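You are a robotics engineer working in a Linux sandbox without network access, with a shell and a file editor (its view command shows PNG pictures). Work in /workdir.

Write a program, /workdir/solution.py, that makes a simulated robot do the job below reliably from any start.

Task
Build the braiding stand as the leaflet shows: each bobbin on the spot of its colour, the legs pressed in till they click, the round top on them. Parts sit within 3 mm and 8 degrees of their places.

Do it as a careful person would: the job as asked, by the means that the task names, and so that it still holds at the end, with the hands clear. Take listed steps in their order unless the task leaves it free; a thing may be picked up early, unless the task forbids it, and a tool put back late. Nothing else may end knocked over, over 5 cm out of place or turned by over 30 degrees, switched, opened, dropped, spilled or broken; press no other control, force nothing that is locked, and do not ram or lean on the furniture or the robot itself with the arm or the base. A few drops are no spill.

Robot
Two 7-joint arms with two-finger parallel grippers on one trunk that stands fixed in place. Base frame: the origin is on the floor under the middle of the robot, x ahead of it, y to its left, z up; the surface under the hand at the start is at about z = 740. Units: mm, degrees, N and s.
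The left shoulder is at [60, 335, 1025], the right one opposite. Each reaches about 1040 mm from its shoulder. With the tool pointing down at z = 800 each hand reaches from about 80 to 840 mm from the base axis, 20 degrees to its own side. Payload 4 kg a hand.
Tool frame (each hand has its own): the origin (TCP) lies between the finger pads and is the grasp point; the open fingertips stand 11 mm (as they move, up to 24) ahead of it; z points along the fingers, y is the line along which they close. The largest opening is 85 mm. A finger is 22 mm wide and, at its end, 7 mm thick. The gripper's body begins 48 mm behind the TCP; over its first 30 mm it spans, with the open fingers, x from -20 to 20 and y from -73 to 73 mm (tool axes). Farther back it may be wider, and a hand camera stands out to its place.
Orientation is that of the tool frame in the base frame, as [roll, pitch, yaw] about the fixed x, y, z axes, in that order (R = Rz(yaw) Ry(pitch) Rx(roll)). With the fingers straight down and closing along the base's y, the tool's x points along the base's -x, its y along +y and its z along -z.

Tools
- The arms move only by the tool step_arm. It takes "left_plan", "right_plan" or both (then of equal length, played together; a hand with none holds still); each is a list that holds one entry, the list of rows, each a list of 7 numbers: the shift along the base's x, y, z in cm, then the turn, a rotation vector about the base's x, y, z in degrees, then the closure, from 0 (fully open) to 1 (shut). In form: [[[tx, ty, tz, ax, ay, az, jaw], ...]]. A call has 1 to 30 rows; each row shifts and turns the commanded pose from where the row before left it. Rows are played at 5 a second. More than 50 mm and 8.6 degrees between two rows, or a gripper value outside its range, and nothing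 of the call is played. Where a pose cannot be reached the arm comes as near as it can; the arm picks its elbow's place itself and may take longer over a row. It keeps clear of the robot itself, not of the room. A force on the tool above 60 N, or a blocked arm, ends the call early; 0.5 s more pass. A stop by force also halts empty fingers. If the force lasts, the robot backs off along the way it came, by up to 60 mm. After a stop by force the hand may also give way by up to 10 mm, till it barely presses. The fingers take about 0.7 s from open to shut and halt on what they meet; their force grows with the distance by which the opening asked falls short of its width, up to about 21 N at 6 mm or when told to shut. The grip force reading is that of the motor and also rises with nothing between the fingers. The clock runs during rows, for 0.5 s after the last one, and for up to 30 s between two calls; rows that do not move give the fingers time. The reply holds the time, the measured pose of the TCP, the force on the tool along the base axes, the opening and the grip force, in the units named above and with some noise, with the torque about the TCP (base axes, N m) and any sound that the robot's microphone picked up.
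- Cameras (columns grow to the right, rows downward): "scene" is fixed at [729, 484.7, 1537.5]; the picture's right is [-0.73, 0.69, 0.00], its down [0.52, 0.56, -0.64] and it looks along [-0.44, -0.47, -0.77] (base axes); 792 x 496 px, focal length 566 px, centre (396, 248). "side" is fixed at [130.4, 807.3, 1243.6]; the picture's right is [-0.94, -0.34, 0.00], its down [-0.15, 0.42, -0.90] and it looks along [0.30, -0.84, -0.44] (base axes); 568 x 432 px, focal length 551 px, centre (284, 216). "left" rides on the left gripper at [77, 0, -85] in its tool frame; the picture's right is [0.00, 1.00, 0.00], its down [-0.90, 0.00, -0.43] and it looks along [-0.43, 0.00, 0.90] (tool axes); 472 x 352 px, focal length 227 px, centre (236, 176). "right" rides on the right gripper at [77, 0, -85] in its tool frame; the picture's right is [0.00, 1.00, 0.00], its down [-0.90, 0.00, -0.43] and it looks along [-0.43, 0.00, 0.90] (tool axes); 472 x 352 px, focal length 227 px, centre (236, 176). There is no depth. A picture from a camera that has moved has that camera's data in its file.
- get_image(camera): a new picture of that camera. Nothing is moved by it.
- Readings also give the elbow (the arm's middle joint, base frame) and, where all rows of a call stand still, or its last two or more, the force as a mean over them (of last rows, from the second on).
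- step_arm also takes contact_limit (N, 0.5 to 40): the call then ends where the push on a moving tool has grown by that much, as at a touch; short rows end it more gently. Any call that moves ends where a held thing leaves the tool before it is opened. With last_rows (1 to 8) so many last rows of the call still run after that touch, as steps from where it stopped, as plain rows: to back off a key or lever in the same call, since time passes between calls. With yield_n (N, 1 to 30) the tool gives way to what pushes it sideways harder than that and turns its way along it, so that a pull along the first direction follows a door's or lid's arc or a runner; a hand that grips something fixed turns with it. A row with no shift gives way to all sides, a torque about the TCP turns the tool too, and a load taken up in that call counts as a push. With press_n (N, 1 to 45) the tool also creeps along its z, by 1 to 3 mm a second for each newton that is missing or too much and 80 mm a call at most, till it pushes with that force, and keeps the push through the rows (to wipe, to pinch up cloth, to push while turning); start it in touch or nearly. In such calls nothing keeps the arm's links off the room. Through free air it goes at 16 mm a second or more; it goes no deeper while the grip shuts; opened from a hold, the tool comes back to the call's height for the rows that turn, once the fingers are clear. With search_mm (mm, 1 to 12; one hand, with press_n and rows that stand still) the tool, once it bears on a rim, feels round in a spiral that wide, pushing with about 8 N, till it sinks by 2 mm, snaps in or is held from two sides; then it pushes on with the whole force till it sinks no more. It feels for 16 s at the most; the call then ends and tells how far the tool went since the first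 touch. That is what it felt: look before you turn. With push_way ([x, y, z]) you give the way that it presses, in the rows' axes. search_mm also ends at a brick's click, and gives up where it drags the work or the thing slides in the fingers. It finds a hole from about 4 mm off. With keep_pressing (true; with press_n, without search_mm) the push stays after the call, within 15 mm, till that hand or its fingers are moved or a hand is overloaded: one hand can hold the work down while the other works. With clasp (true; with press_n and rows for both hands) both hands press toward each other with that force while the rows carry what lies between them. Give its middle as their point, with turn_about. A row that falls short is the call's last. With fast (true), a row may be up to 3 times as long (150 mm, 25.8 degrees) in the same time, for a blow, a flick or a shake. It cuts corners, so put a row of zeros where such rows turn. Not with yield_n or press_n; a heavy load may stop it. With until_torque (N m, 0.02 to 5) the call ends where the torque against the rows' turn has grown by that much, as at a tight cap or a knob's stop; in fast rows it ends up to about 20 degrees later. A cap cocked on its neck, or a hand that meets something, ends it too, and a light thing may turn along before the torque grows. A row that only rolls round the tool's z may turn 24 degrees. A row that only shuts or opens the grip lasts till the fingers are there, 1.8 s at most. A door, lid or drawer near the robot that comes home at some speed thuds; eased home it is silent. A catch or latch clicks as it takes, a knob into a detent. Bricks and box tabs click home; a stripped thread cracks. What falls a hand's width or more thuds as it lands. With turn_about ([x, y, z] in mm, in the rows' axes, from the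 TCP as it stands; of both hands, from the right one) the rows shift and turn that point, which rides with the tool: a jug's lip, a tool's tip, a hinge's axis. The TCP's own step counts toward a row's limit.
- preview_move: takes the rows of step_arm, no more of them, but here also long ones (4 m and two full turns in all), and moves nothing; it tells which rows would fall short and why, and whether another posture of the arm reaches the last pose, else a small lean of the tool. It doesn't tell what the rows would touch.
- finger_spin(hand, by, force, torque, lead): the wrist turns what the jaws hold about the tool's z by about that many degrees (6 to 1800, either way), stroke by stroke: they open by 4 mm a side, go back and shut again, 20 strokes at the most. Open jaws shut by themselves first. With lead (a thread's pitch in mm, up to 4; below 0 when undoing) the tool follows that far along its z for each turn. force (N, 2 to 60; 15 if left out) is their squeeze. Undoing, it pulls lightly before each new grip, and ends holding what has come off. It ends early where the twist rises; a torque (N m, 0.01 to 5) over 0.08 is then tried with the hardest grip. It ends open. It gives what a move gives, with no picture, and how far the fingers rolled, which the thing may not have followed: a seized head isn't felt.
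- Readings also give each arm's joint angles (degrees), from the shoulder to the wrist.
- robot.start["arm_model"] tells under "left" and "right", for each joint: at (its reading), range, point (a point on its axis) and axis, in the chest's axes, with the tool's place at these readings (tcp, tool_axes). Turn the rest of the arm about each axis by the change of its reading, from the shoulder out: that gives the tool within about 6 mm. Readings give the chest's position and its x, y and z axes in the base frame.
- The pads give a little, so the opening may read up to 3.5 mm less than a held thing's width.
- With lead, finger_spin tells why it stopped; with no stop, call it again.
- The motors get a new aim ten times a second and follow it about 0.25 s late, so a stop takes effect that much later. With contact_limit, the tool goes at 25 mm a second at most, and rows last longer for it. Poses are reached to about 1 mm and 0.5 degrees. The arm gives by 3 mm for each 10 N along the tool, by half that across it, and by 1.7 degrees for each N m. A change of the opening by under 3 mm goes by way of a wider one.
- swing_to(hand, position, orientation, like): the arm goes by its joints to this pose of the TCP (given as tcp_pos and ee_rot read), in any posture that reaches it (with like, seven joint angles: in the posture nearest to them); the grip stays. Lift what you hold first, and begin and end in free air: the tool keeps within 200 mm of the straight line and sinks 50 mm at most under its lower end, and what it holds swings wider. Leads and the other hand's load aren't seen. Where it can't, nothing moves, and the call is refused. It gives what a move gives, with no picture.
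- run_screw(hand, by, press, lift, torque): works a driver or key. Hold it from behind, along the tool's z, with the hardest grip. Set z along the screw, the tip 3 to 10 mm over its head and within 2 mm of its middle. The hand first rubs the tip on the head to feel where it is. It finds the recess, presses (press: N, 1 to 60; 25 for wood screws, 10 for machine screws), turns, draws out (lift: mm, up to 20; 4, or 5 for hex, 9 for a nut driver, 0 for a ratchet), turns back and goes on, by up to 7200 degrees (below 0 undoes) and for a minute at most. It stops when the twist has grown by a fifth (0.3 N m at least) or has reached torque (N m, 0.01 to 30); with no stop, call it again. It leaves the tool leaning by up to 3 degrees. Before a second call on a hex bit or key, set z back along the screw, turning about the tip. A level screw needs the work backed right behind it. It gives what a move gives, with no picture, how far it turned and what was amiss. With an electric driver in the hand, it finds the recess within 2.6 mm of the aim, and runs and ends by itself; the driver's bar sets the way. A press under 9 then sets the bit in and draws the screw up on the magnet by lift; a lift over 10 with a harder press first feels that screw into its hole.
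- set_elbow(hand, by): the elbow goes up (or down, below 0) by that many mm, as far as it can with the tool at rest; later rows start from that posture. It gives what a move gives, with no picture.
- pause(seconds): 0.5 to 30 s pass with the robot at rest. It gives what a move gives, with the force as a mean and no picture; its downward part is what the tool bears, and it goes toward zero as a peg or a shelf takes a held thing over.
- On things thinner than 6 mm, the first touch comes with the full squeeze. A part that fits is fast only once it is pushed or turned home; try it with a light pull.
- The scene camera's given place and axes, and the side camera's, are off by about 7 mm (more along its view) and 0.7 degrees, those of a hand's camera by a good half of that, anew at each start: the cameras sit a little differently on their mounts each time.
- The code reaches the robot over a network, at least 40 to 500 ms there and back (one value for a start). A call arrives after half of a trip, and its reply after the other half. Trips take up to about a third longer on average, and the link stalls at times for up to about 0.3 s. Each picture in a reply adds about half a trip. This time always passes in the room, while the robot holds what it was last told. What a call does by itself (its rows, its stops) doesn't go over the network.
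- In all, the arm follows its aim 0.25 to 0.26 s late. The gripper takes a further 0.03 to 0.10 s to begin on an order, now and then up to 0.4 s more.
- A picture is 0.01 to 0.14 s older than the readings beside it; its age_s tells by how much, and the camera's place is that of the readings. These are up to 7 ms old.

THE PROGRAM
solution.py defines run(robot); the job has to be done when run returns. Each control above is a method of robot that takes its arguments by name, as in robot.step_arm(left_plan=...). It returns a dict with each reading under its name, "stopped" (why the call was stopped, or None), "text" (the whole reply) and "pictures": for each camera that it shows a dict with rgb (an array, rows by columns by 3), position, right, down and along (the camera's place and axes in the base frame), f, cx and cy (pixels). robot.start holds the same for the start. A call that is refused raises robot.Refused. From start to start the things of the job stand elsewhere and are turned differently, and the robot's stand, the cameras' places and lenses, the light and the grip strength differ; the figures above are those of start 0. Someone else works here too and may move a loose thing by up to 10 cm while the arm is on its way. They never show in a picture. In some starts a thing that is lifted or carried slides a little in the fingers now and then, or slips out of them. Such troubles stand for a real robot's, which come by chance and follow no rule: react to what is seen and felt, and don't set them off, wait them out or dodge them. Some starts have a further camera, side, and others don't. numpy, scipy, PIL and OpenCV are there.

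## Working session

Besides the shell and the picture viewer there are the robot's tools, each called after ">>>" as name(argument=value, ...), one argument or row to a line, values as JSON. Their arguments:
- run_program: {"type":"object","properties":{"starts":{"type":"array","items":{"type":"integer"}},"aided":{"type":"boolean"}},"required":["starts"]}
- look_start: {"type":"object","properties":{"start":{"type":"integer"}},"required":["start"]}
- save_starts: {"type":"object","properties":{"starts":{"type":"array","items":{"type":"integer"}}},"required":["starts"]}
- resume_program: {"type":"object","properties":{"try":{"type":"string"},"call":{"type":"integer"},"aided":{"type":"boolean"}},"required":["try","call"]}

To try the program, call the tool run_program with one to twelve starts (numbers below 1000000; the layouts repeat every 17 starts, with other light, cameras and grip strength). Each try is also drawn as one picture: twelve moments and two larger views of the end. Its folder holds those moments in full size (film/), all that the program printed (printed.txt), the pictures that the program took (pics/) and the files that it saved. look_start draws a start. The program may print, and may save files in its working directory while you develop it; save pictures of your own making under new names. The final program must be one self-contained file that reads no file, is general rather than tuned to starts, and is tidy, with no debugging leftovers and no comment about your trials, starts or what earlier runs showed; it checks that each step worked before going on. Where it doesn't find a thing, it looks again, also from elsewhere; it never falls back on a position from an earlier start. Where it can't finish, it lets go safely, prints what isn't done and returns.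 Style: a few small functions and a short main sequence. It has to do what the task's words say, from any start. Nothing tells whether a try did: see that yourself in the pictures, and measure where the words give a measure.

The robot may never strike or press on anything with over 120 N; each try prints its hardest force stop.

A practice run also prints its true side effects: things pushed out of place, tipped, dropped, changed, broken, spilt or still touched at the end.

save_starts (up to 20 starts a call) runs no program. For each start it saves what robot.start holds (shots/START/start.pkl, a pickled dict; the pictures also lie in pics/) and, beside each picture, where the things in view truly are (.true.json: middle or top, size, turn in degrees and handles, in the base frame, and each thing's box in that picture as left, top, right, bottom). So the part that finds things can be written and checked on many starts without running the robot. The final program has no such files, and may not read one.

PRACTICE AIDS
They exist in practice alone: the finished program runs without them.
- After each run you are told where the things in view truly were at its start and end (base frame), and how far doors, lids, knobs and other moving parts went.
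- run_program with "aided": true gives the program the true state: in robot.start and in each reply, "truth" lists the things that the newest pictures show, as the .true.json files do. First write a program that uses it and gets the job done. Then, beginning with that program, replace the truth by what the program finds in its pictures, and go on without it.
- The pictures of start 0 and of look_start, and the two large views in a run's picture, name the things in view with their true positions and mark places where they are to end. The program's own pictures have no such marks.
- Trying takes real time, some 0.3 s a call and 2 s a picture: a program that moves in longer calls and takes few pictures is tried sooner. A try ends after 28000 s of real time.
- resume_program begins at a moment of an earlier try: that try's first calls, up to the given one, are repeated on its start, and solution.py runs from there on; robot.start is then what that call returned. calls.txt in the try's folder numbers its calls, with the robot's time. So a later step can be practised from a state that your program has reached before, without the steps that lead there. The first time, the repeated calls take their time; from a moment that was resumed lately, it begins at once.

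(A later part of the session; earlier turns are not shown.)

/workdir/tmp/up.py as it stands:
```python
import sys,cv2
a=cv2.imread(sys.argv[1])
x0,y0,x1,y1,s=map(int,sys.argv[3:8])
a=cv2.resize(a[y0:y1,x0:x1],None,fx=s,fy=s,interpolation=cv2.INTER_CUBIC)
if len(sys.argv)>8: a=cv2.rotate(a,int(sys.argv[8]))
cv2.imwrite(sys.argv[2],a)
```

View /workdir/tmp/m0.png

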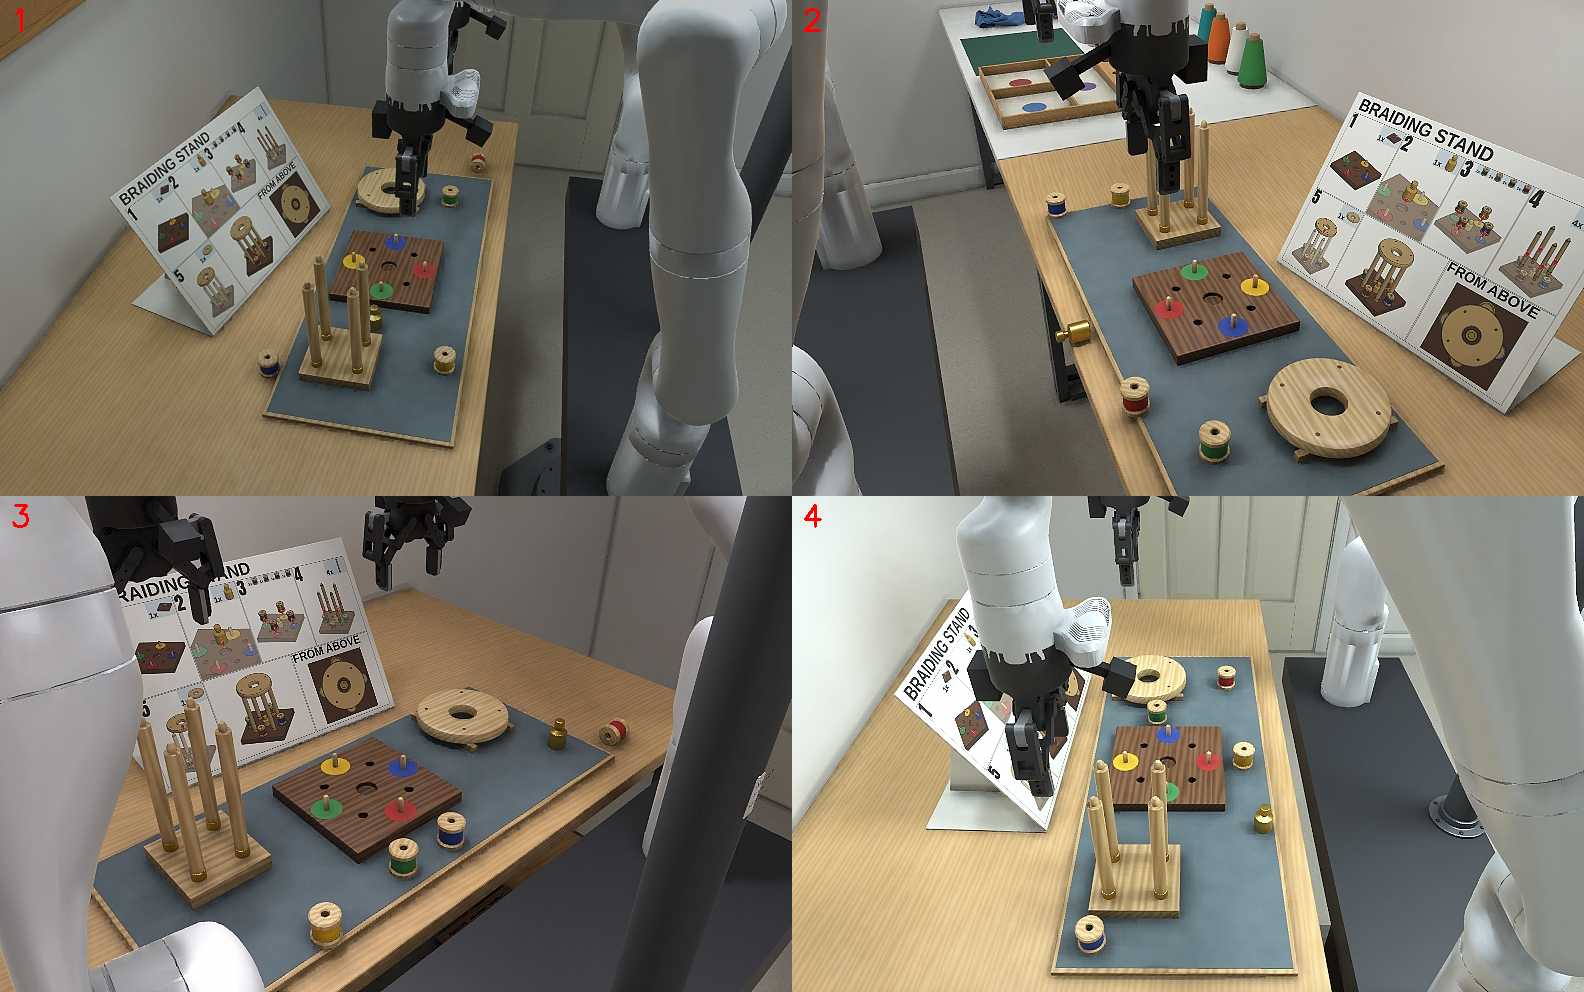

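View /workdir/tmp/m1.png

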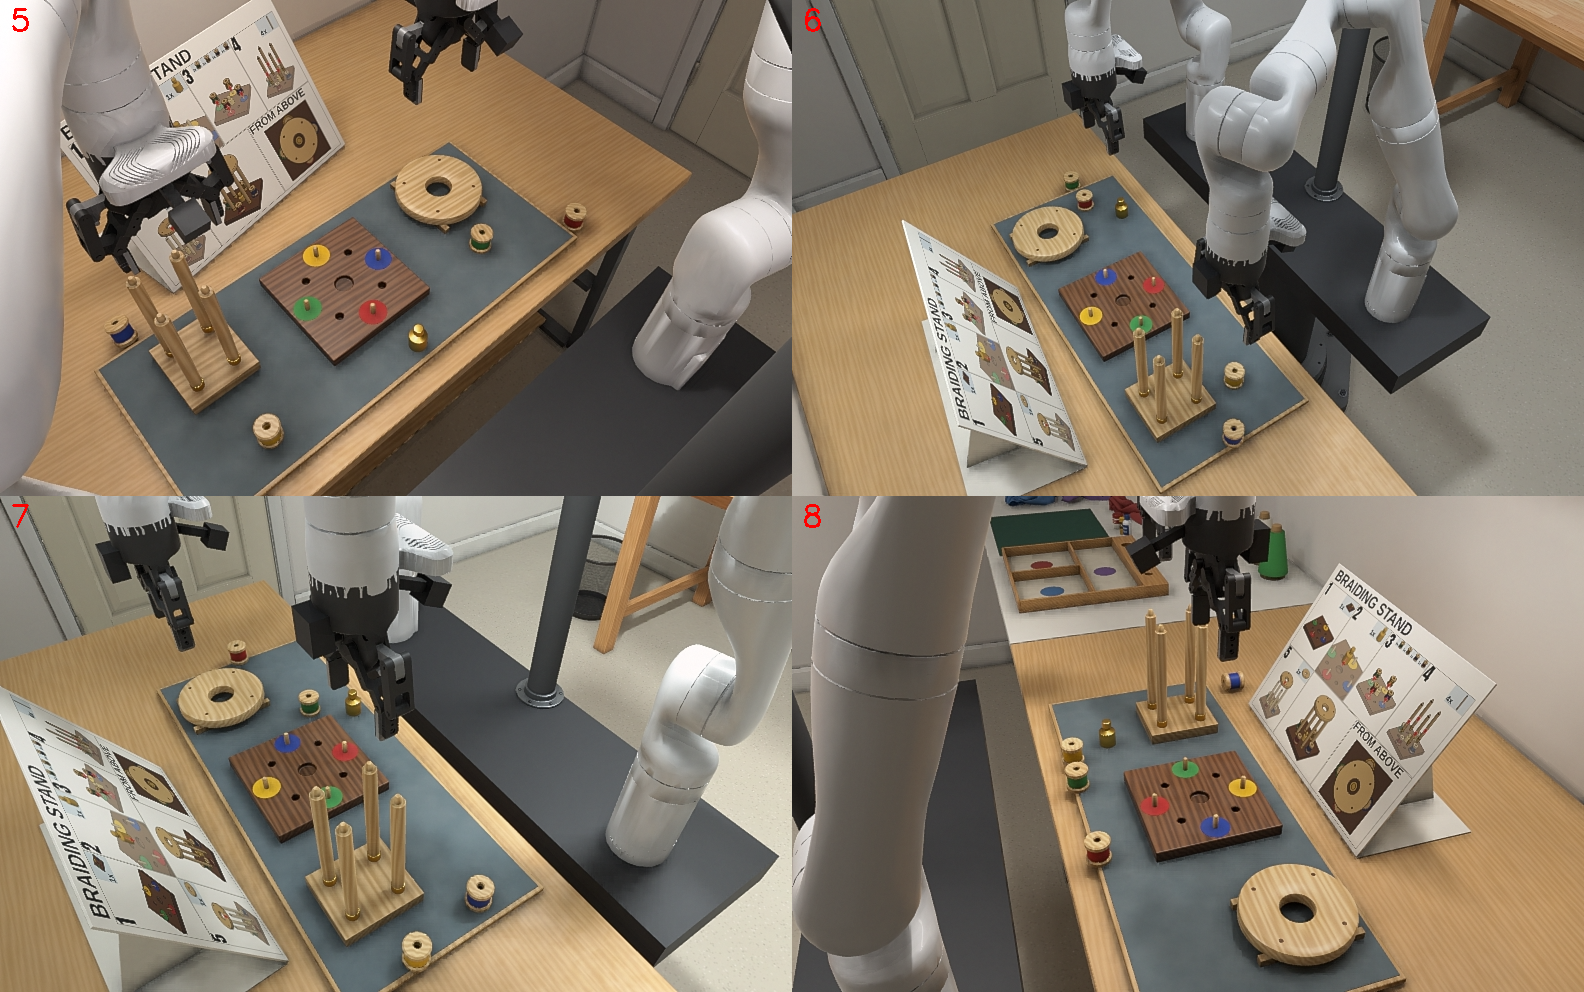

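View /workdir/tmp/m2.png

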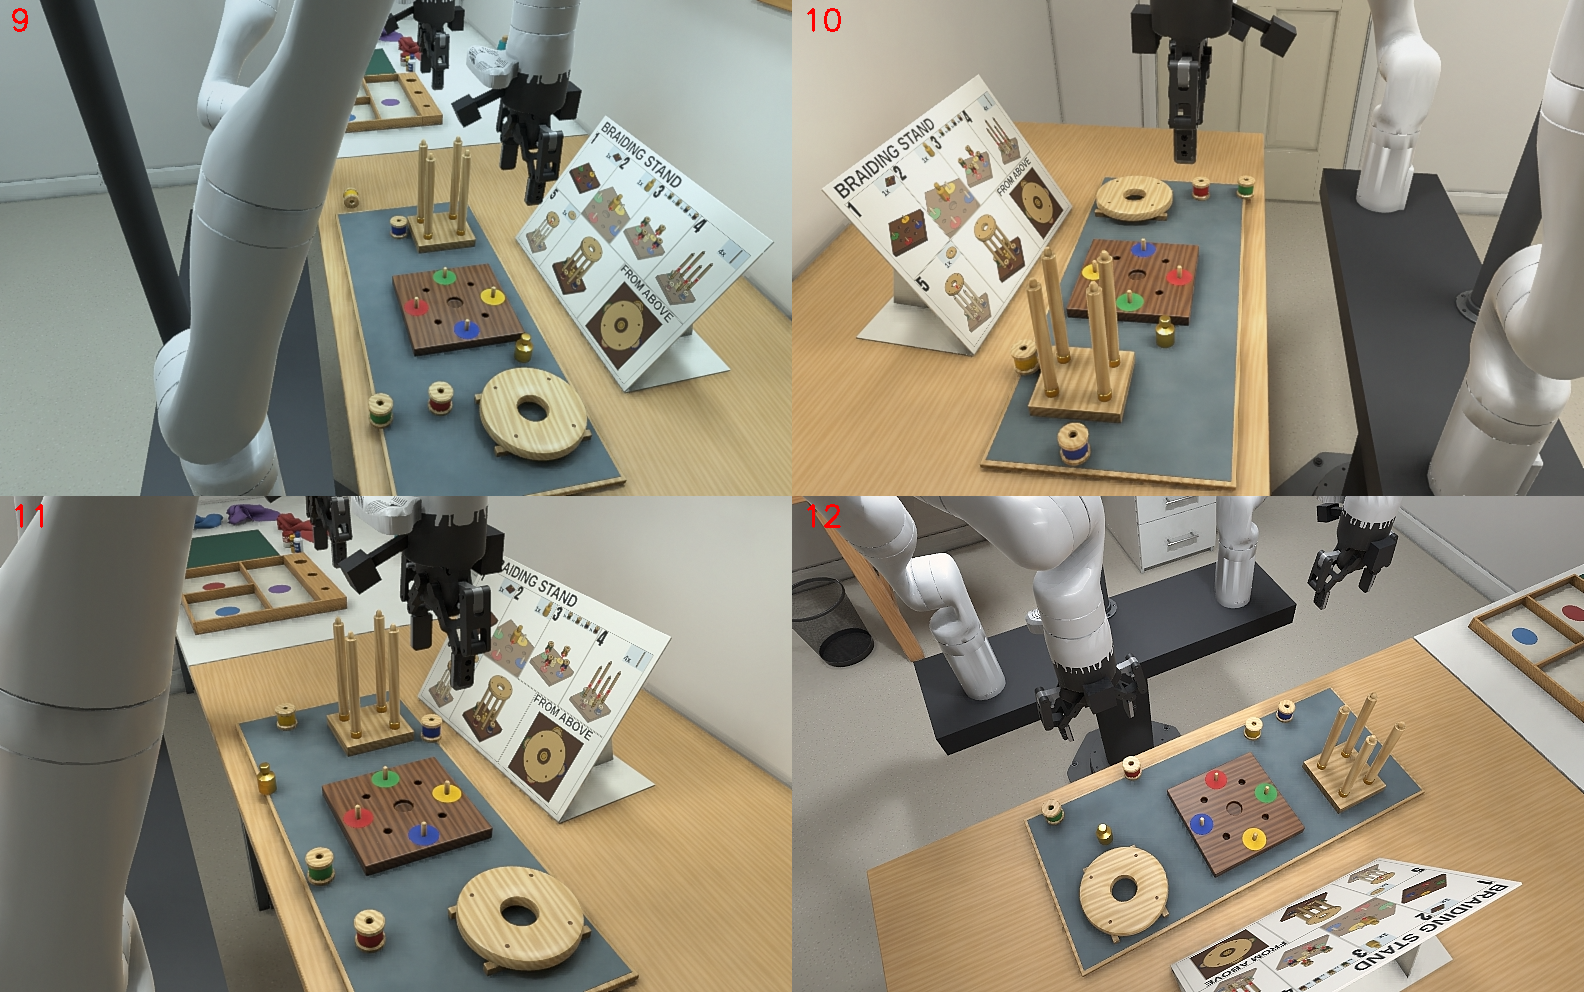

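View /workdir/tmp/m3.png

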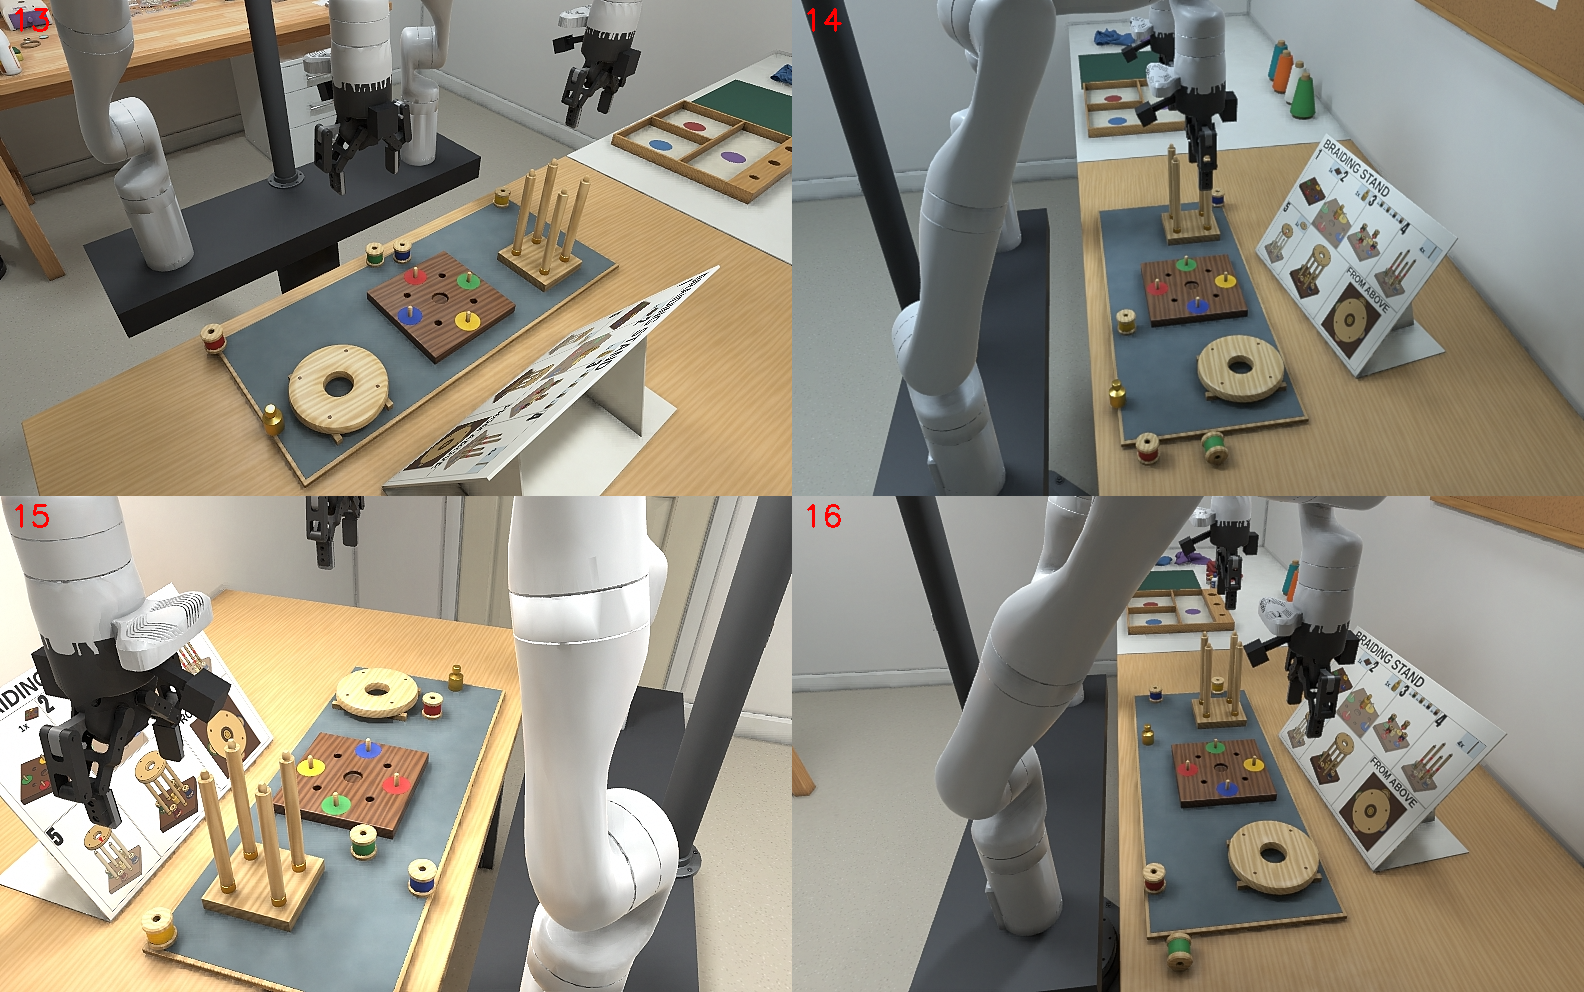

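>>> look_start(
  start=2,
)

```text
time_s: 0.0
left_tcp_pos: [400.0, 226.9, 1117.5]
left_ee_rot: [180.0, 0.0, -180.0]
left_wrist_force: [0.3, 0.5, 0.3]
left_moment: [-0.01, 0.02, -0.02]
left_gripper_width: 85.1
left_finger_force: 0.1
left_joint angles: [-0.2, 6.5, -19.3, 86.9, 2.1, 87.0, 160.9]
left_elbow: [103.0, 334.1, 1442.9]
right_tcp_pos: [426.8, -171.8, 1082.5]
right_ee_rot: [-180.0, 0.0, 180.0]
right_wrist_force: [0.4, -0.5, 0.7]
right_moment: [0.01, -0.01, -0.03]
right_gripper_width: 85.1
right_finger_force: 0.0
right_joint angles: [-10.4, 17.1, -45.7, 85.0, 12.2, 83.0, 144.5]
right_elbow: [174.8, -358.2, 1427.6]
chest position: [-0.1, 0.0, 1024.9]
chest axes: [[1.0, 0.0004, 0.0], [-0.0004, 1.0, 0.0], [0.0, 0.0, 1.0]]
pictures: runs/002_start2/pics/000_scene.png, runs/002_start2/pics/000_right.png, runs/002_start2/pics/000_left.png, runs/002_start2/pics/000_side.png
```

```bash
cd /workdir && python3 tmp/up.py shots/2/pics/000_scene.png tmp/a.png 480 80 792 420 4; ls shots/*/pics/*side.png; python3 - <<'E'
import pickle
for s in range(17):
    d=pickle.load(open(f'shots/{s}/start.pkl','rb'))
    print(s,d['left_tcp_pos'],d['left_ee_rot'],d['right_tcp_pos'],d['right_ee_rot'],d['chest position'],[ (c,p['f'],p['rgb'].shape[:2]) for c,p in d['pictures'].items()])
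    print('    ',d['left_joint angles'],d['right_joint angles'])
E
```

```text
shots/0/pics/000_side.png
shots/1/pics/000_side.png
shots/10/pics/000_side.png
shots/11/pics/000_side.png
shots/12/pics/000_side.png
shots/13/pics/000_side.png
shots/14/pics/000_side.png
shots/15/pics/000_side.png
shots/16/pics/000_side.png
shots/2/pics/000_side.png
shots/3/pics/000_side.png
shots/4/pics/000_side.png
shots/5/pics/000_side.png
shots/6/pics/000_side.png
shots/7/pics/000_side.png
shots/8/pics/000_side.png
shots/9/pics/000_side.png
0 [420.3, 186.6, 1073.2] [180.0, 0.0, -180.0] [444.8, -116.6, 1076.7] [180.0, 0.0, 180.0] [-0.1, -0.0, 1024.9] [('scene', 565.7, (496, 792)), ('right', 226.6, (352, 472)), ('left', 226.6, (352, 472)), ('side', 551.4, (432, 568))]
     [-5.3, 13.5, -34.2, 88.6, 7.7, 80.3, 150.5] [10.2, 20.0, -27.5, 78.7, 9.2, 83.4, 142.7]
1 [428.6, 166.7, 1121.0] [-180.0, 0.2, 180.0] [434.4, -150.8, 1120.1] [180.0, 0.0, 180.0] [0.0, 0.2, 1024.8] [('scene', 681.4, (496, 792)), ('right', 226.6, (352, 472)), ('left', 226.6, (352, 472)), ('side', 593.5, (432, 568))]
     [3.3, 14.0, -27.5, 78.3, 6.5, 89.1, 149.8] [-1.7, 17.6, -38.9, 75.8, 11.0, 90.2, 144.1]
2 [400.0, 226.9, 1117.5] [180.0, 0.0, -180.0] [426.8, -171.8, 1082.5] [-180.0, 0.0, 180.0] [-0.1, 0.0, 1024.9] [('scene', 671.3, (496, 792)), ('right', 226.6, (352, 472)), ('left', 226.6, (352, 472)), ('side', 572.3, (432, 568))]
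     [-0.2, 6.5, -19.3, 86.9, 2.1, 87.0, 160.9] [-10.4, 17.1, -45.7, 85.0, 12.2, 83.0, 144.5]
3 [436.9, 142.9, 1077.7] [180.0, 0.0, 180.0] [485.8, -244.1, 1024.8] [180.0, 0.0, 180.0] [0.0, -0.0, 1024.9] [('scene', 681.4, (496, 792)), ('right', 226.6, (352, 472)), ('left', 226.6, (352, 472)), ('side', 520.4, (432, 568))]
     [8.7, 16.9, -24.3, 82.2, 6.9, 82.4, 147.0] [-29.6, 33.2, -68.2, 86.7, 31.0, 81.0, 139.8]
4 [517.4, 166.0, 1027.8] [-180.0, 0.0, 180.0] [469.5, -274.1, 1037.5] [180.0, 0.0, 180.0] [0.1, 0.1, 1024.8] [('scene', 570.4, (496, 792)), ('right', 226.6, (352, 472)), ('left', 226.6, (352, 472)), ('side', 571.8, (432, 568))]
     [-1.6, 29.4, -35.6, 76.4, 16.9, 79.4, 146.4] [-37.8, 32.4, -74.5, 88.8, 31.4, 82.7, 141.6]
5 [426.0, 173.2, 1108.3] [-180.0, 0.0, 180.0] [419.0, -189.3, 1116.7] [179.9, 0.1, 180.0] [0.0, -0.0, 1024.5] [('scene', 660.9, (496, 792)), ('right', 226.6, (352, 472)), ('left', 226.6, (352, 472)), ('side', 593.5, (432, 568))]
     [-3.4, 14.6, -35.3, 81.0, 8.4, 87.0, 148.5] [-15.4, 14.8, -48.7, 81.5, 11.1, 88.5, 147.4]
6 [500.2, 378.3, 1083.1] [180.0, 0.0, 180.0] [449.3, -98.3, 1050.0] [180.0, 0.0, -180.0] [-0.1, -0.1, 1024.8] [('scene', 681.4, (496, 792)), ('right', 226.6, (352, 472)), ('left', 226.6, (352, 472)), ('side', 541.7, (432, 568))]
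     [30.6, 23.7, 57.5, 79.3, -19.8, 87.6, -154.5] [10.2, 23.1, -31.0, 80.2, 11.9, 79.9, 138.7]
7 [425.8, 173.8, 1076.3] [180.0, 0.0, 180.0] [524.0, -144.3, 1028.9] [180.0, 0.0, 180.0] [0.1, 0.0, 1024.8] [('scene', 590.5, (496, 792)), ('right', 226.6, (352, 472)), ('left', 226.6, (352, 472)), ('side', 519.6, (432, 568))]
     [-10.4, 17.0, -45.3, 86.1, 12.1, 82.0, 144.7] [1.1, 31.4, -36.1, 73.2, 18.1, 81.0, 144.0]
8 [482.7, 250.0, 1057.7] [-180.0, 0.0, 180.0] [442.8, -124.7, 1086.8] [-180.0, 0.0, -180.0] [0.2, -0.0, 1024.9] [('scene', 681.4, (496, 792)), ('right', 226.6, (352, 472)), ('left', 226.6, (352, 472)), ('side', 593.5, (432, 568))]
     [-19.9, 22.5, -45.1, 83.2, 15.9, 80.9, 154.4] [5.7, 19.8, -32.8, 78.1, 10.6, 85.1, 142.1]
9 [436.7, 323.7, 1065.8] [-180.0, 0.1, -179.9] [447.4, -105.3, 1079.4] [180.0, 0.0, 180.0] [-0.0, 0.2, 1024.6] [('scene', 562.2, (496, 792)), ('right', 226.6, (352, 472)), ('left', 226.6, (352, 472)), ('side', 593.5, (432, 568))]
     [-52.4, 35.0, -90.8, 90.8, 35.1, 89.7, 141.2] [12.1, 21.0, -26.8, 76.7, 9.4, 84.4, 141.7]
10 [408.0, 212.0, 1126.2] [-180.0, 0.0, 180.0] [446.2, -110.8, 1042.0] [-180.0, 0.0, -180.0] [-0.1, 0.1, 1024.8] [('scene', 608.6, (496, 792)), ('right', 226.6, (352, 472)), ('left', 226.6, (352, 472)), ('side', 536.0, (432, 568))]
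     [3.0, 8.1, -18.5, 83.4, 2.6, 88.8, 158.6] [8.0, 22.2, -31.7, 83.1, 11.7, 78.0, 139.8]
11 [461.0, 287.2, 1062.3] [-179.8, 0.0, 180.0] [430.9, -161.1, 1094.0] [180.0, 0.0, -180.0] [0.0, 0.0, 1024.9] [('scene', 681.4, (496, 792)), ('right', 226.6, (352, 472)), ('left', 226.6, (352, 472)), ('side', 569.4, (432, 568))]
     [-13.0, 14.8, -24.6, 87.8, 6.1, 78.7, 167.9] [-7.6, 17.9, -44.7, 81.7, 12.5, 85.5, 143.4]
12 [470.4, 271.9, 1069.7] [-180.0, 0.0, -180.0] [510.9, -185.3, 1046.3] [-180.0, 0.0, -180.0] [-0.1, -0.0, 1024.7] [('scene', 501.9, (496, 792)), ('right', 226.6, (352, 472)), ('left', 226.6, (352, 472)), ('side', 530.5, (432, 568))]
     [-25.2, 20.3, -47.4, 84.2, 15.0, 82.1, 157.5] [-9.7, 29.7, -46.3, 76.2, 21.2, 82.8, 144.6]
13 [511.1, 337.2, 1029.5] [180.0, 0.0, -180.0] [448.5, -101.8, 1038.3] [-180.0, 0.0, 180.0] [-0.1, 0.0, 1024.7] [('scene', 512.9, (496, 792)), ('right', 226.6, (352, 472)), ('left', 226.6, (352, 472)), ('side', 524.1, (432, 568))]
     [34.4, 26.3, 55.0, 85.7, -21.7, 79.3, -158.2] [8.6, 23.4, -32.7, 82.3, 12.7, 77.9, 138.2]
14 [463.0, 344.6, 1057.8] [-180.0, 0.0, 180.0] [450.6, -91.5, 1114.3] [-180.0, 0.0, 180.0] [0.1, 0.1, 1024.6] [('scene', 681.4, (496, 792)), ('right', 226.6, (352, 472)), ('left', 226.6, (352, 472)), ('side', 593.5, (432, 568))]
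     [47.0, 22.1, 70.8, 90.7, -21.1, 82.2, -154.6] [18.4, 21.3, -20.4, 69.0, 7.3, 91.0, 142.6]
15 [444.7, 396.7, 1059.8] [-180.0, 0.1, -180.0] [452.2, -82.8, 1093.9] [180.0, 0.0, 180.0] [0.0, -0.1, 1024.8] [('scene', 671.5, (496, 792)), ('right', 226.6, (352, 472)), ('left', 226.6, (352, 472)), ('side', 593.5, (432, 568))]
     [37.3, 16.9, 63.0, 92.6, -15.2, 79.9, -152.6] [19.5, 22.2, -19.9, 71.3, 7.4, 87.7, 141.7]
16 [439.2, 136.3, 1070.2] [180.0, 0.0, -180.0] [485.5, -244.4, 1022.9] [180.0, 0.0, 180.0] [0.0, 0.1, 1024.8] [('scene', 483.0, (496, 792)), ('right', 226.6, (352, 472)), ('left', 226.6, (352, 472)), ('side', 593.5, (432, 568))]
     [-2.3, 20.9, -42.7, 82.1, 14.1, 82.4, 139.7] [-29.6, 33.2, -68.0, 87.0, 31.0, 80.7, 139.8]
```

View /workdir/tmp/a.png

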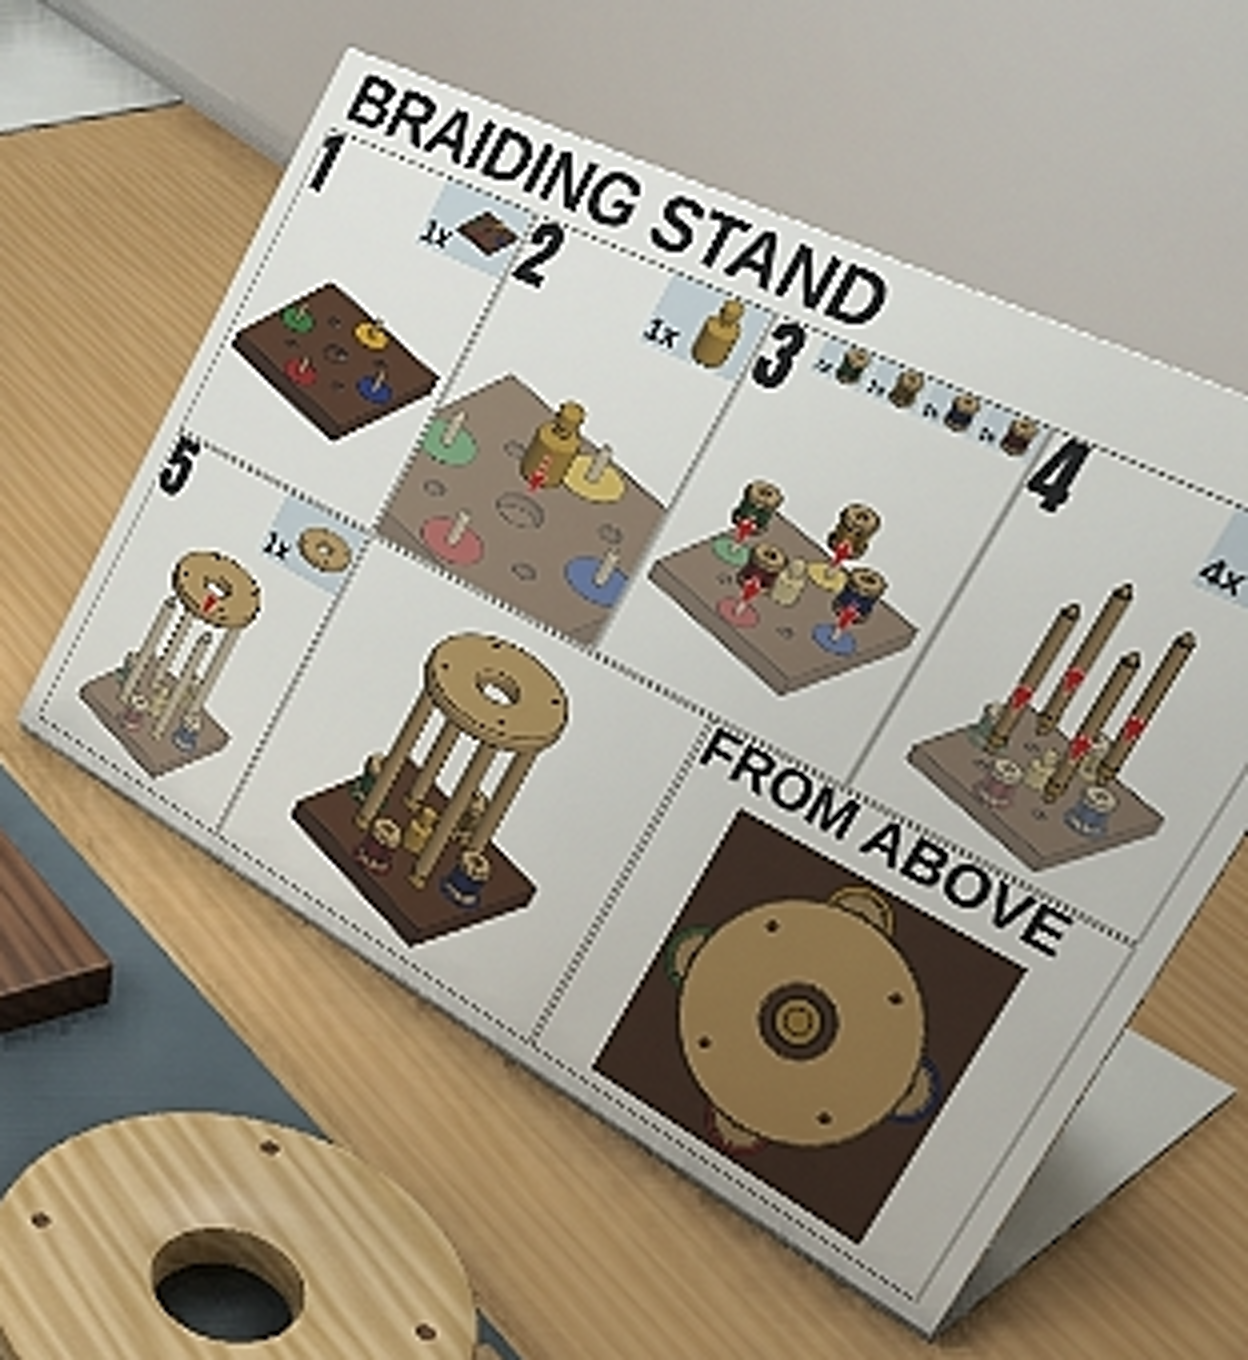

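View /workdir/runs/002_start2/pics/000_scene.png

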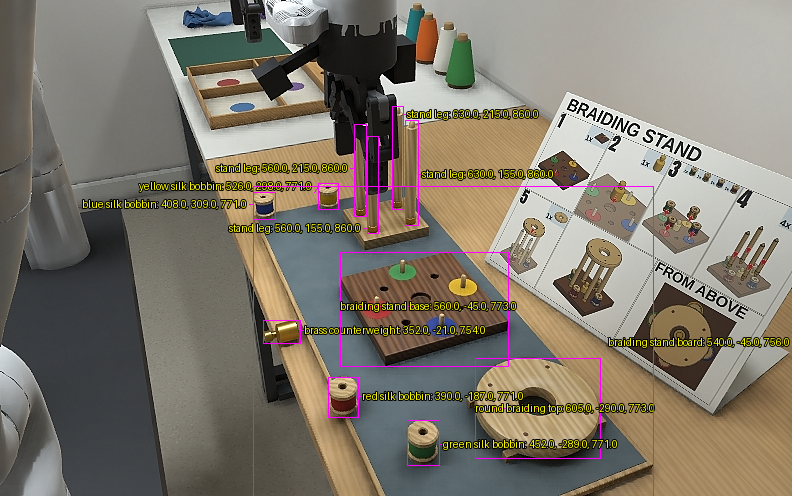

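```bash
cd /workdir && ls -R runs | head -30; python3 - <<'E'
import json,cv2,numpy as np
ims=[]
for s in [1,2,5,6,8,12,14,15]:
    for c in ['right','left']:
        a=cv2.imread(f'shots/{s}/pics/000_{c}.png'); cv2.putText(a,str(s)+c,(10,330),0,1,(0,0,255),2); ims.append(a)
cv2.imwrite('tmp/a.png',np.vstack([np.hstack(ims[i:i+4]) for i in range(0,16,4)]))
E
```

```text
runs:
002_start2

runs/002_start2:
pics

runs/002_start2/pics:
000_left.json
000_left.png
000_right.json
000_right.png
000_scene.json
000_scene.png
000_side.json
000_side.png
```

View /workdir/tmp/a.png

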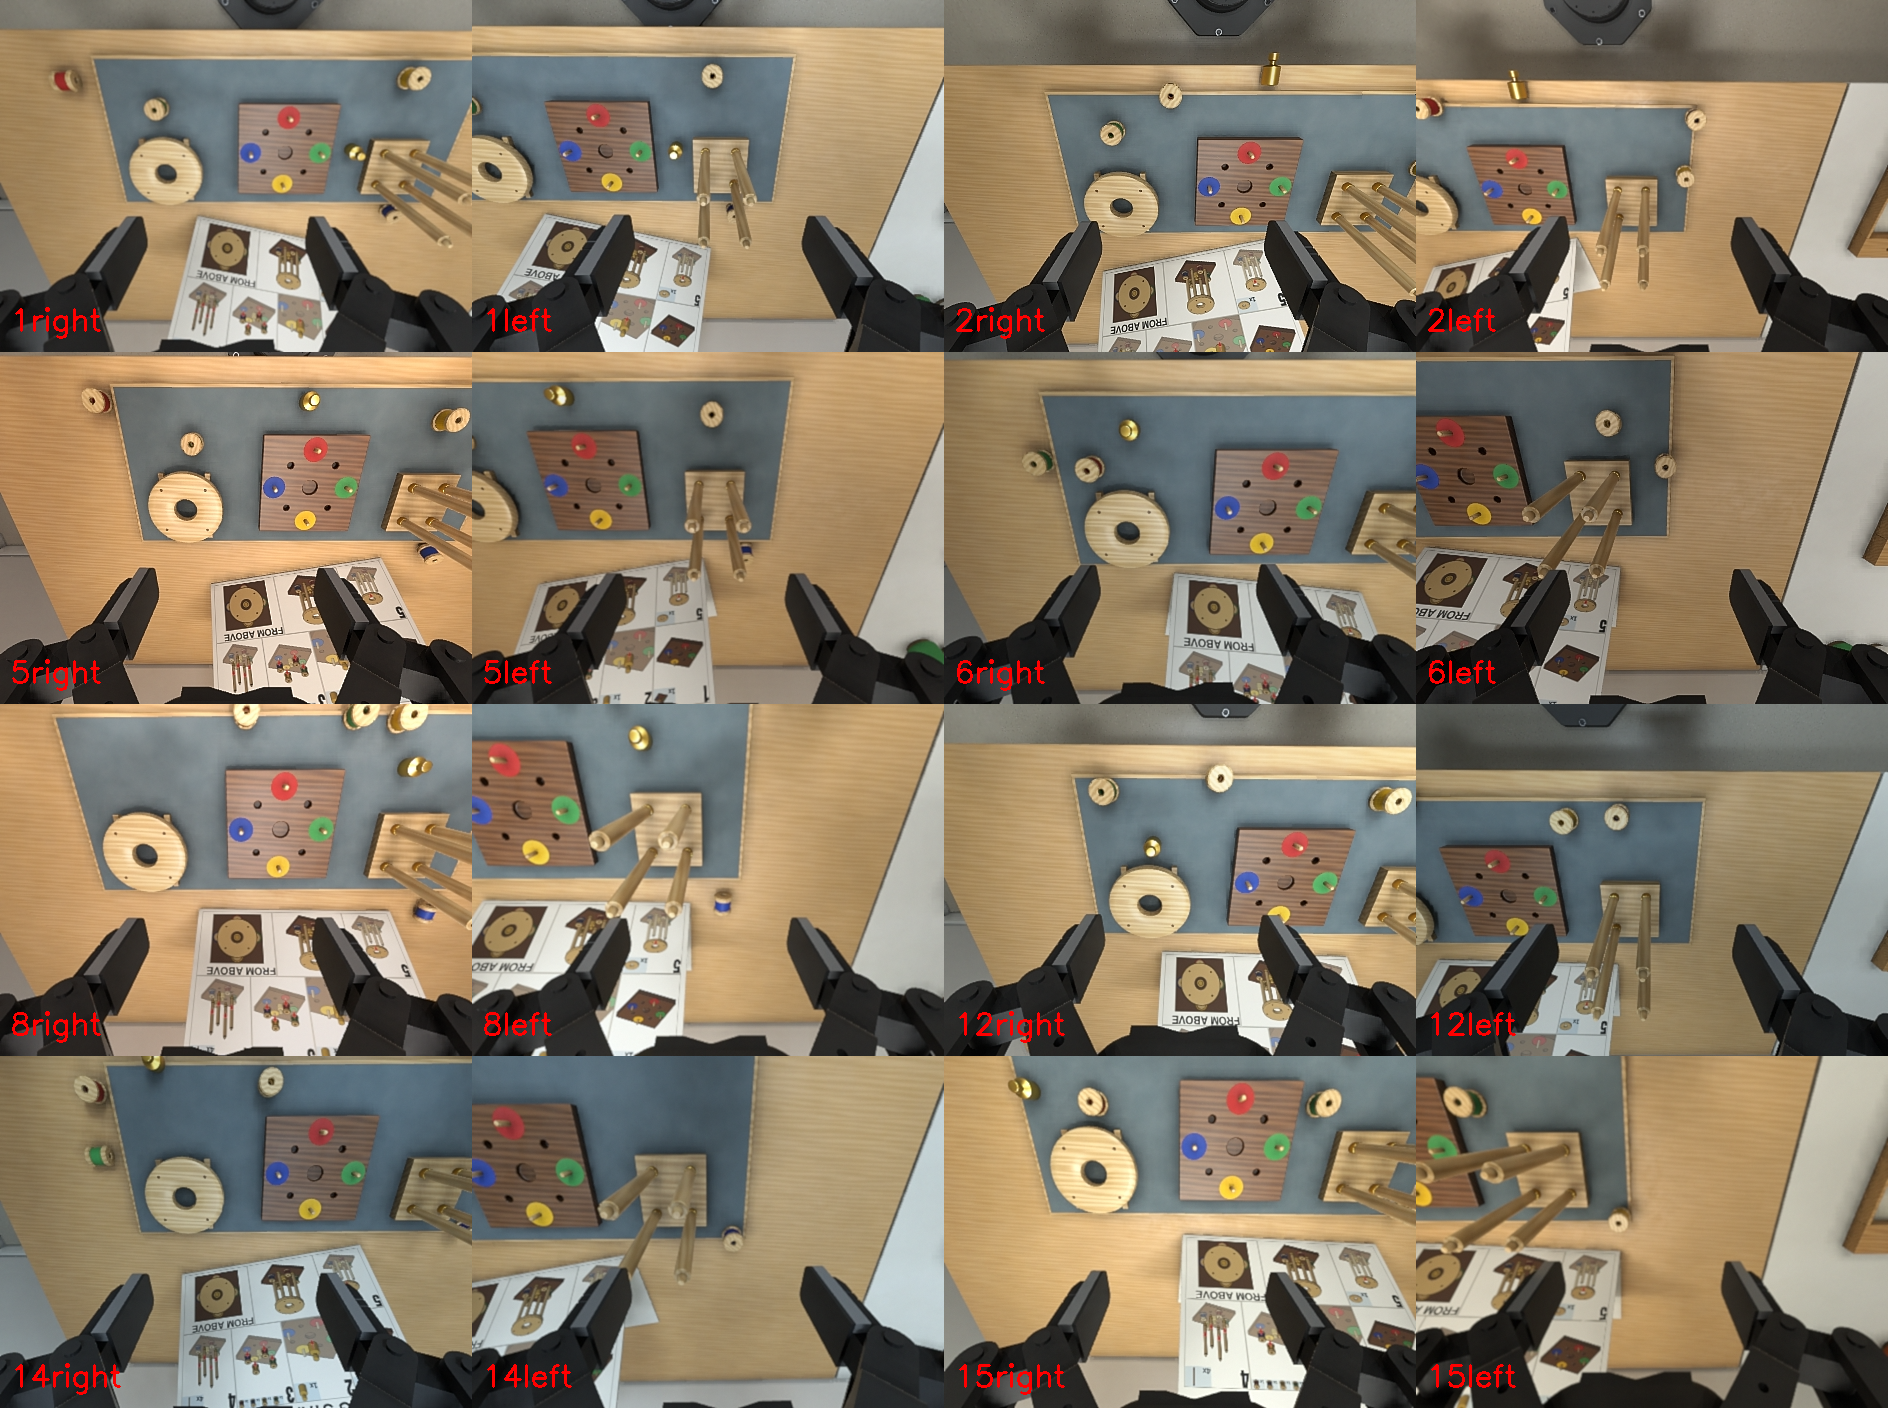

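```bash
cd /workdir && mkdir -p dev && cat > dev/xlib.py <<'E'
import numpy as np, time, pickle
from scipy.spatial.transform import Rotation as Rot
DOWN=np.diag([-1.,1,-1])
def Rz(d): return Rot.from_euler('z',d,degrees=True).as_matrix()
def Ry(d): return Rot.from_euler('y',d,degrees=True).as_matrix()
def Rx(d): return Rot.from_euler('x',d,degrees=True).as_matrix()
class X:
    def __init__(s,robot):
        s.r=robot; s.last=robot.start; s.jaw={'left':0.,'right':0.}; s.log=[]
    def pose(s,h):
        return np.array(s.last[h+'_tcp_pos'],float),Rot.from_euler('xyz',s.last[h+'_ee_rot'],degrees=True).as_matrix()
    def move(s,h,p=None,R=None,jaw=None,step=35,hold=0,show=False,**kw):
        p0,R0=s.pose(h)
        p=p0 if p is None else np.array(p,float); R=R0 if R is None else R
        if jaw is not None: s.jaw[h]=jaw
        rv=np.degrees(Rot.from_matrix(R@R0.T).as_rotvec())
        n=int(max(1,np.ceil(np.linalg.norm(p-p0)/step),np.ceil(np.linalg.norm(rv)/8)))
        rows=[[*((p-p0)/n/10),*(rv/n),s.jaw[h]]]*n+[[0]*6+[s.jaw[h]]]*hold
        rows=[[float(v) for v in r] for r in rows]
        for i in range(0,len(rows),30):
            s.last=s.r.step_arm(**{h+'_plan':[rows[i:i+30]]},**kw)
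        q,Q=s.pose(h)
        print('move',h,p.round(1),'err',(q-p).round(1),np.degrees(Rot.from_matrix(Q@R.T).as_rotvec()).round(2),'t',s.last['time_s'],'F',s.last[h+'_wrist_force'],'w',s.last[h+'_gripper_width'],s.last[h+'_finger_force'],s.last['stopped'],list(s.last.get('pictures',{})))
        if show: print(s.last['text'])
        return s.last
    def pic(s,c,tag=''):
        r=s.r.get_image(camera=c)
        s.log.append((tag,c,r,s.last)); return r
    def save(s):
        pickle.dump(s.log,open('log.pkl','wb'))
E
cat dev/xlib.py > solution.py; cat >> solution.py <<'E'
def run(robot):
    x=X(robot)
    T={t['name']:t for t in robot.start['truth']} if isinstance(robot.start['truth'],list) else None
    print(type(robot.start['truth']), [a for a in dir(robot) if not a.startswith('_')])
    b=np.array([410,5,774.])
    x.move('left',[420,330,1080],DOWN,show=True)
    r=x.pic('side','hand0'); print(r.keys(), r['text'])
    x.move('left',None,Rz(90)@DOWN); x.pic('side','hand90')
    x.move('left',None,Rz(90)@DOWN,jaw=0.5,hold=4); x.pic('side','hand90j5')
    x.move('left',None,Rz(90)@DOWN,jaw=1,hold=4); x.pic('side','hand90j1')
    x.move('left',None,DOWN,jaw=0); 
    print(robot.preview_move(right_plan=[[[0,10,-10,0,0,0,0],[50,0,0,0,0,90,0],[50,0,0,0,0,90,0]]])['text'])
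    for yaw,off,h in [(0,[20,0],130),(0,[60,0],70),(60,[20,0],130),(-60,[20,0],130),(-90,[0,0],200),(0,[-20,0],250)]:
        o=Rz(yaw)@np.array([*off,h])
        x.move('right',b+o,Rz(yaw)@DOWN,hold=2); x.pic('right','base')
    x.move('right',[470,-240,900],DOWN); x.pic('right','top')
    x.move('right',[259-20,-205,850],DOWN); x.pic('right','bob')
    x.move('right',[257,-52,850],DOWN); x.pic('right','weight')
    x.move('right',[257,-52,800],Rz(90)@Ry(-30)@DOWN,step=20) if 0 else None
    x.save()
E
```

```text
(no output)
```

>>> run_program(
  starts=[0],
  aided=true,
)

```text
start 0: the program ran to its end; ended at 47 s after 28 calls; force stops 0; side effects: none; picture: runs/003_start0/film.png
truly, at the start (base frame, mm): round braiding top middle [455.0, -240.0, 773.0], turned -90.0 degrees; red silk bobbin middle [313.0, -333.0, 771.0], turned -21.0 degrees; blue silk bobbin middle [286.0, 162.0, 771.0], turned -75.0 degrees; yellow silk bobbin middle [297.0, 332.0, 771.0], turned -45.0 degrees; green silk bobbin middle [259.0, -205.0, 771.0], turned -33.0 degrees; brass counterweight middle [257.0, -52.0, 776.0], turned -10.0 degrees; stand leg middle [410.0, 265.0, 860.0], turned -90.0 degrees; stand leg middle [410.0, 205.0, 860.0], turned -90.0 degrees; stand leg middle [480.0, 265.0, 860.0], turned -90.0 degrees; stand leg middle [480.0, 205.0, 860.0], turned -90.0 degrees; braiding stand base middle [410.0, 5.0, 773.0], turned -90.0 degrees; braiding stand board middle [390.0, 5.0, 756.0], turned -90.0 degrees; braiding stand leaflet middle [677.0, 83.0, 873.0], turned -92.0 degrees
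truly, at the end (base frame, mm): round braiding top middle [455.0, -240.0, 773.0], turned -90.0 degrees; red silk bobbin middle [313.0, -333.0, 771.0], turned -21.0 degrees; blue silk bobbin middle [286.0, 162.0, 771.0], turned -75.0 degrees; yellow silk bobbin middle [297.0, 332.0, 771.0], turned -45.0 degrees; green silk bobbin middle [259.0, -205.0, 771.0], turned -33.0 degrees; brass counterweight middle [257.0, -52.0, 776.0], turned -10.0 degrees; stand leg middle [410.0, 265.0, 860.0], turned -90.0 degrees; stand leg middle [410.0, 205.0, 860.0], turned -90.0 degrees; stand leg middle [480.0, 265.0, 860.0], turned -90.0 degrees; stand leg middle [480.0, 205.0, 860.0], turned -90.0 degrees; braiding stand base middle [410.0, 5.0, 773.0], turned -90.0 degrees; braiding stand board middle [390.0, 5.0, 756.0], turned -90.0 degrees; braiding stand leaflet middle [677.0, 83.0, 873.0], turned -92.0 degrees
F [-0.1, 0.3, -0.6] w 85.3 0.0 None []
time_s: 1.8
left_tcp_pos: [418.4, 331.9, 1081.9]
left_ee_rot: [-179.9, 0.1, -180.0]
left_wrist_force: [-0.1, 0.3, -0.6]
left_moment: [-0.02, 0.03, -0.01]
left_gripper_width: 85.3
left_finger_force: 0.0
left_joint angles: [-28.0, 8.5, -32.0, 92.0, 4.5, 80.7, 175.6]
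left_elbow: [108.8, 364.8, 1441.8]
right_tcp_pos: [444.8, -116.7, 1076.7]
right_ee_rot: [180.0, 0.0, 180.0]
right_wrist_force: [-0.3, 0.1, 0.2]
right_moment: [0.03, 0.02, 0.02]
right_gripper_width: 85.2
right_finger_force: 0.1
right_joint angles: [10.2, 20.0, -27.5, 78.7, 9.1, 83.4, 142.7]
right_elbow: [199.5, -309.4, 1420.7]
left joints allow a turn about the tool's z of: [0.0, -350.0]
chest position: [-0.1, -0.0, 1024.9]
chest axes: [[1.0, 0.0, 0.0], [0.0, 1.0, 0.0], [0.0, 0.0, 1.0]]
dict_keys(['stopped', 'text', 'taken', 'truth', 'pictures']) taken
move left [ 418.4  331.9 1081.9] err [ 0.8 -1.3 -2. ] [-0.3  0.1  0.1] t 5.9 F [-0.1, 0.5, 0.7] w 85.3 0.0 None []
move left [ 419.2  330.6 1079.9] err [ 0.9 -0.2  0.1] [0.1 0.1 0. ] t 8.5 F [0.1, 0.2, -0.4] w 43.6 0.2 None []
move left [ 420.1  330.4 1080. ] err [0. 0. 0.] [ 0.1 -0.   0. ] t 11.2 F [-0.3, 0.2, 0.4] w 0.1 15.7 None []
move left [ 420.1  330.4 1080. ] err [-0.1  0.   0.7] [-0.   0.  -0.3] t 15.2 F [-0.4, -0.7, 0.3] w 84.9 0.0 None []
right hand would fall short: row 2, 3 (row 2: joint 7 at its end (1 is at the shoulder); short by 293.0 mm and 53.0 degrees; no clear posture reaches the last pose from here)
move right [430.   5. 904.] err [ 0.7 -0.4 -1.7] [ 0. -0. -0.] t 18.4 F [0.4, 1.7, -0.3] w 85.2 0.1 None []
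move right [470.   5. 844.] err [-0.3  2.   1.6] [ 0. -0. -0.] t 20.9 F [-0.6, -0.7, 0.9] w 85.2 0.0 None []
move right [420.   22.3 904. ] err [-0.7 -1.8  0.1] [ 0.09 -0.05  0.1 ] t 24.6 F [0.1, 0.3, -0.2] w 85.2 0.1 None []
move right [420.  -12.3 904. ] err [ 0.4  0.5 -0.1] [-0.01  0.22  0.  ] t 29.8 F [-0.2, -0.3, 0.7] w 85.2 0.0 None []
move right [410.   5. 974.] err [0.6 0.1 0.2] [ 0.2 -0.4 -0.3] t 32.6 F [-0.1, -0.3, 0.4] w 85.2 0.0 None []
move right [ 390.    5. 1024.] err [-0.9 -0.9 -0.7] [ 0.  -0.1  0.2] t 37.0 F [-0.8, -0.5, -0.6] w 85.2 0.1 None []
move right [ 470. -240.  900.] err [-1.2 -1.9 -2.1] [0.1 0.  0.2] t 40.4 F [-0.3, 0.2, 0.1] w 85.2 0.0 None []
move right [ 239. -205.  850.] err [0.8 1.7 2.4] [-0.2 -0.3 -0.3] t 43.6 F [-0.2, 0.1, 0.2] w 85.2 0.1 None []
move right [257. -52. 850.] err [ 0.5  1.4 -0.8] [-0.2  0.3 -0.1] t 46.2 F [1.2, 0.0, 0.3] w 85.2 0.0 None []
```

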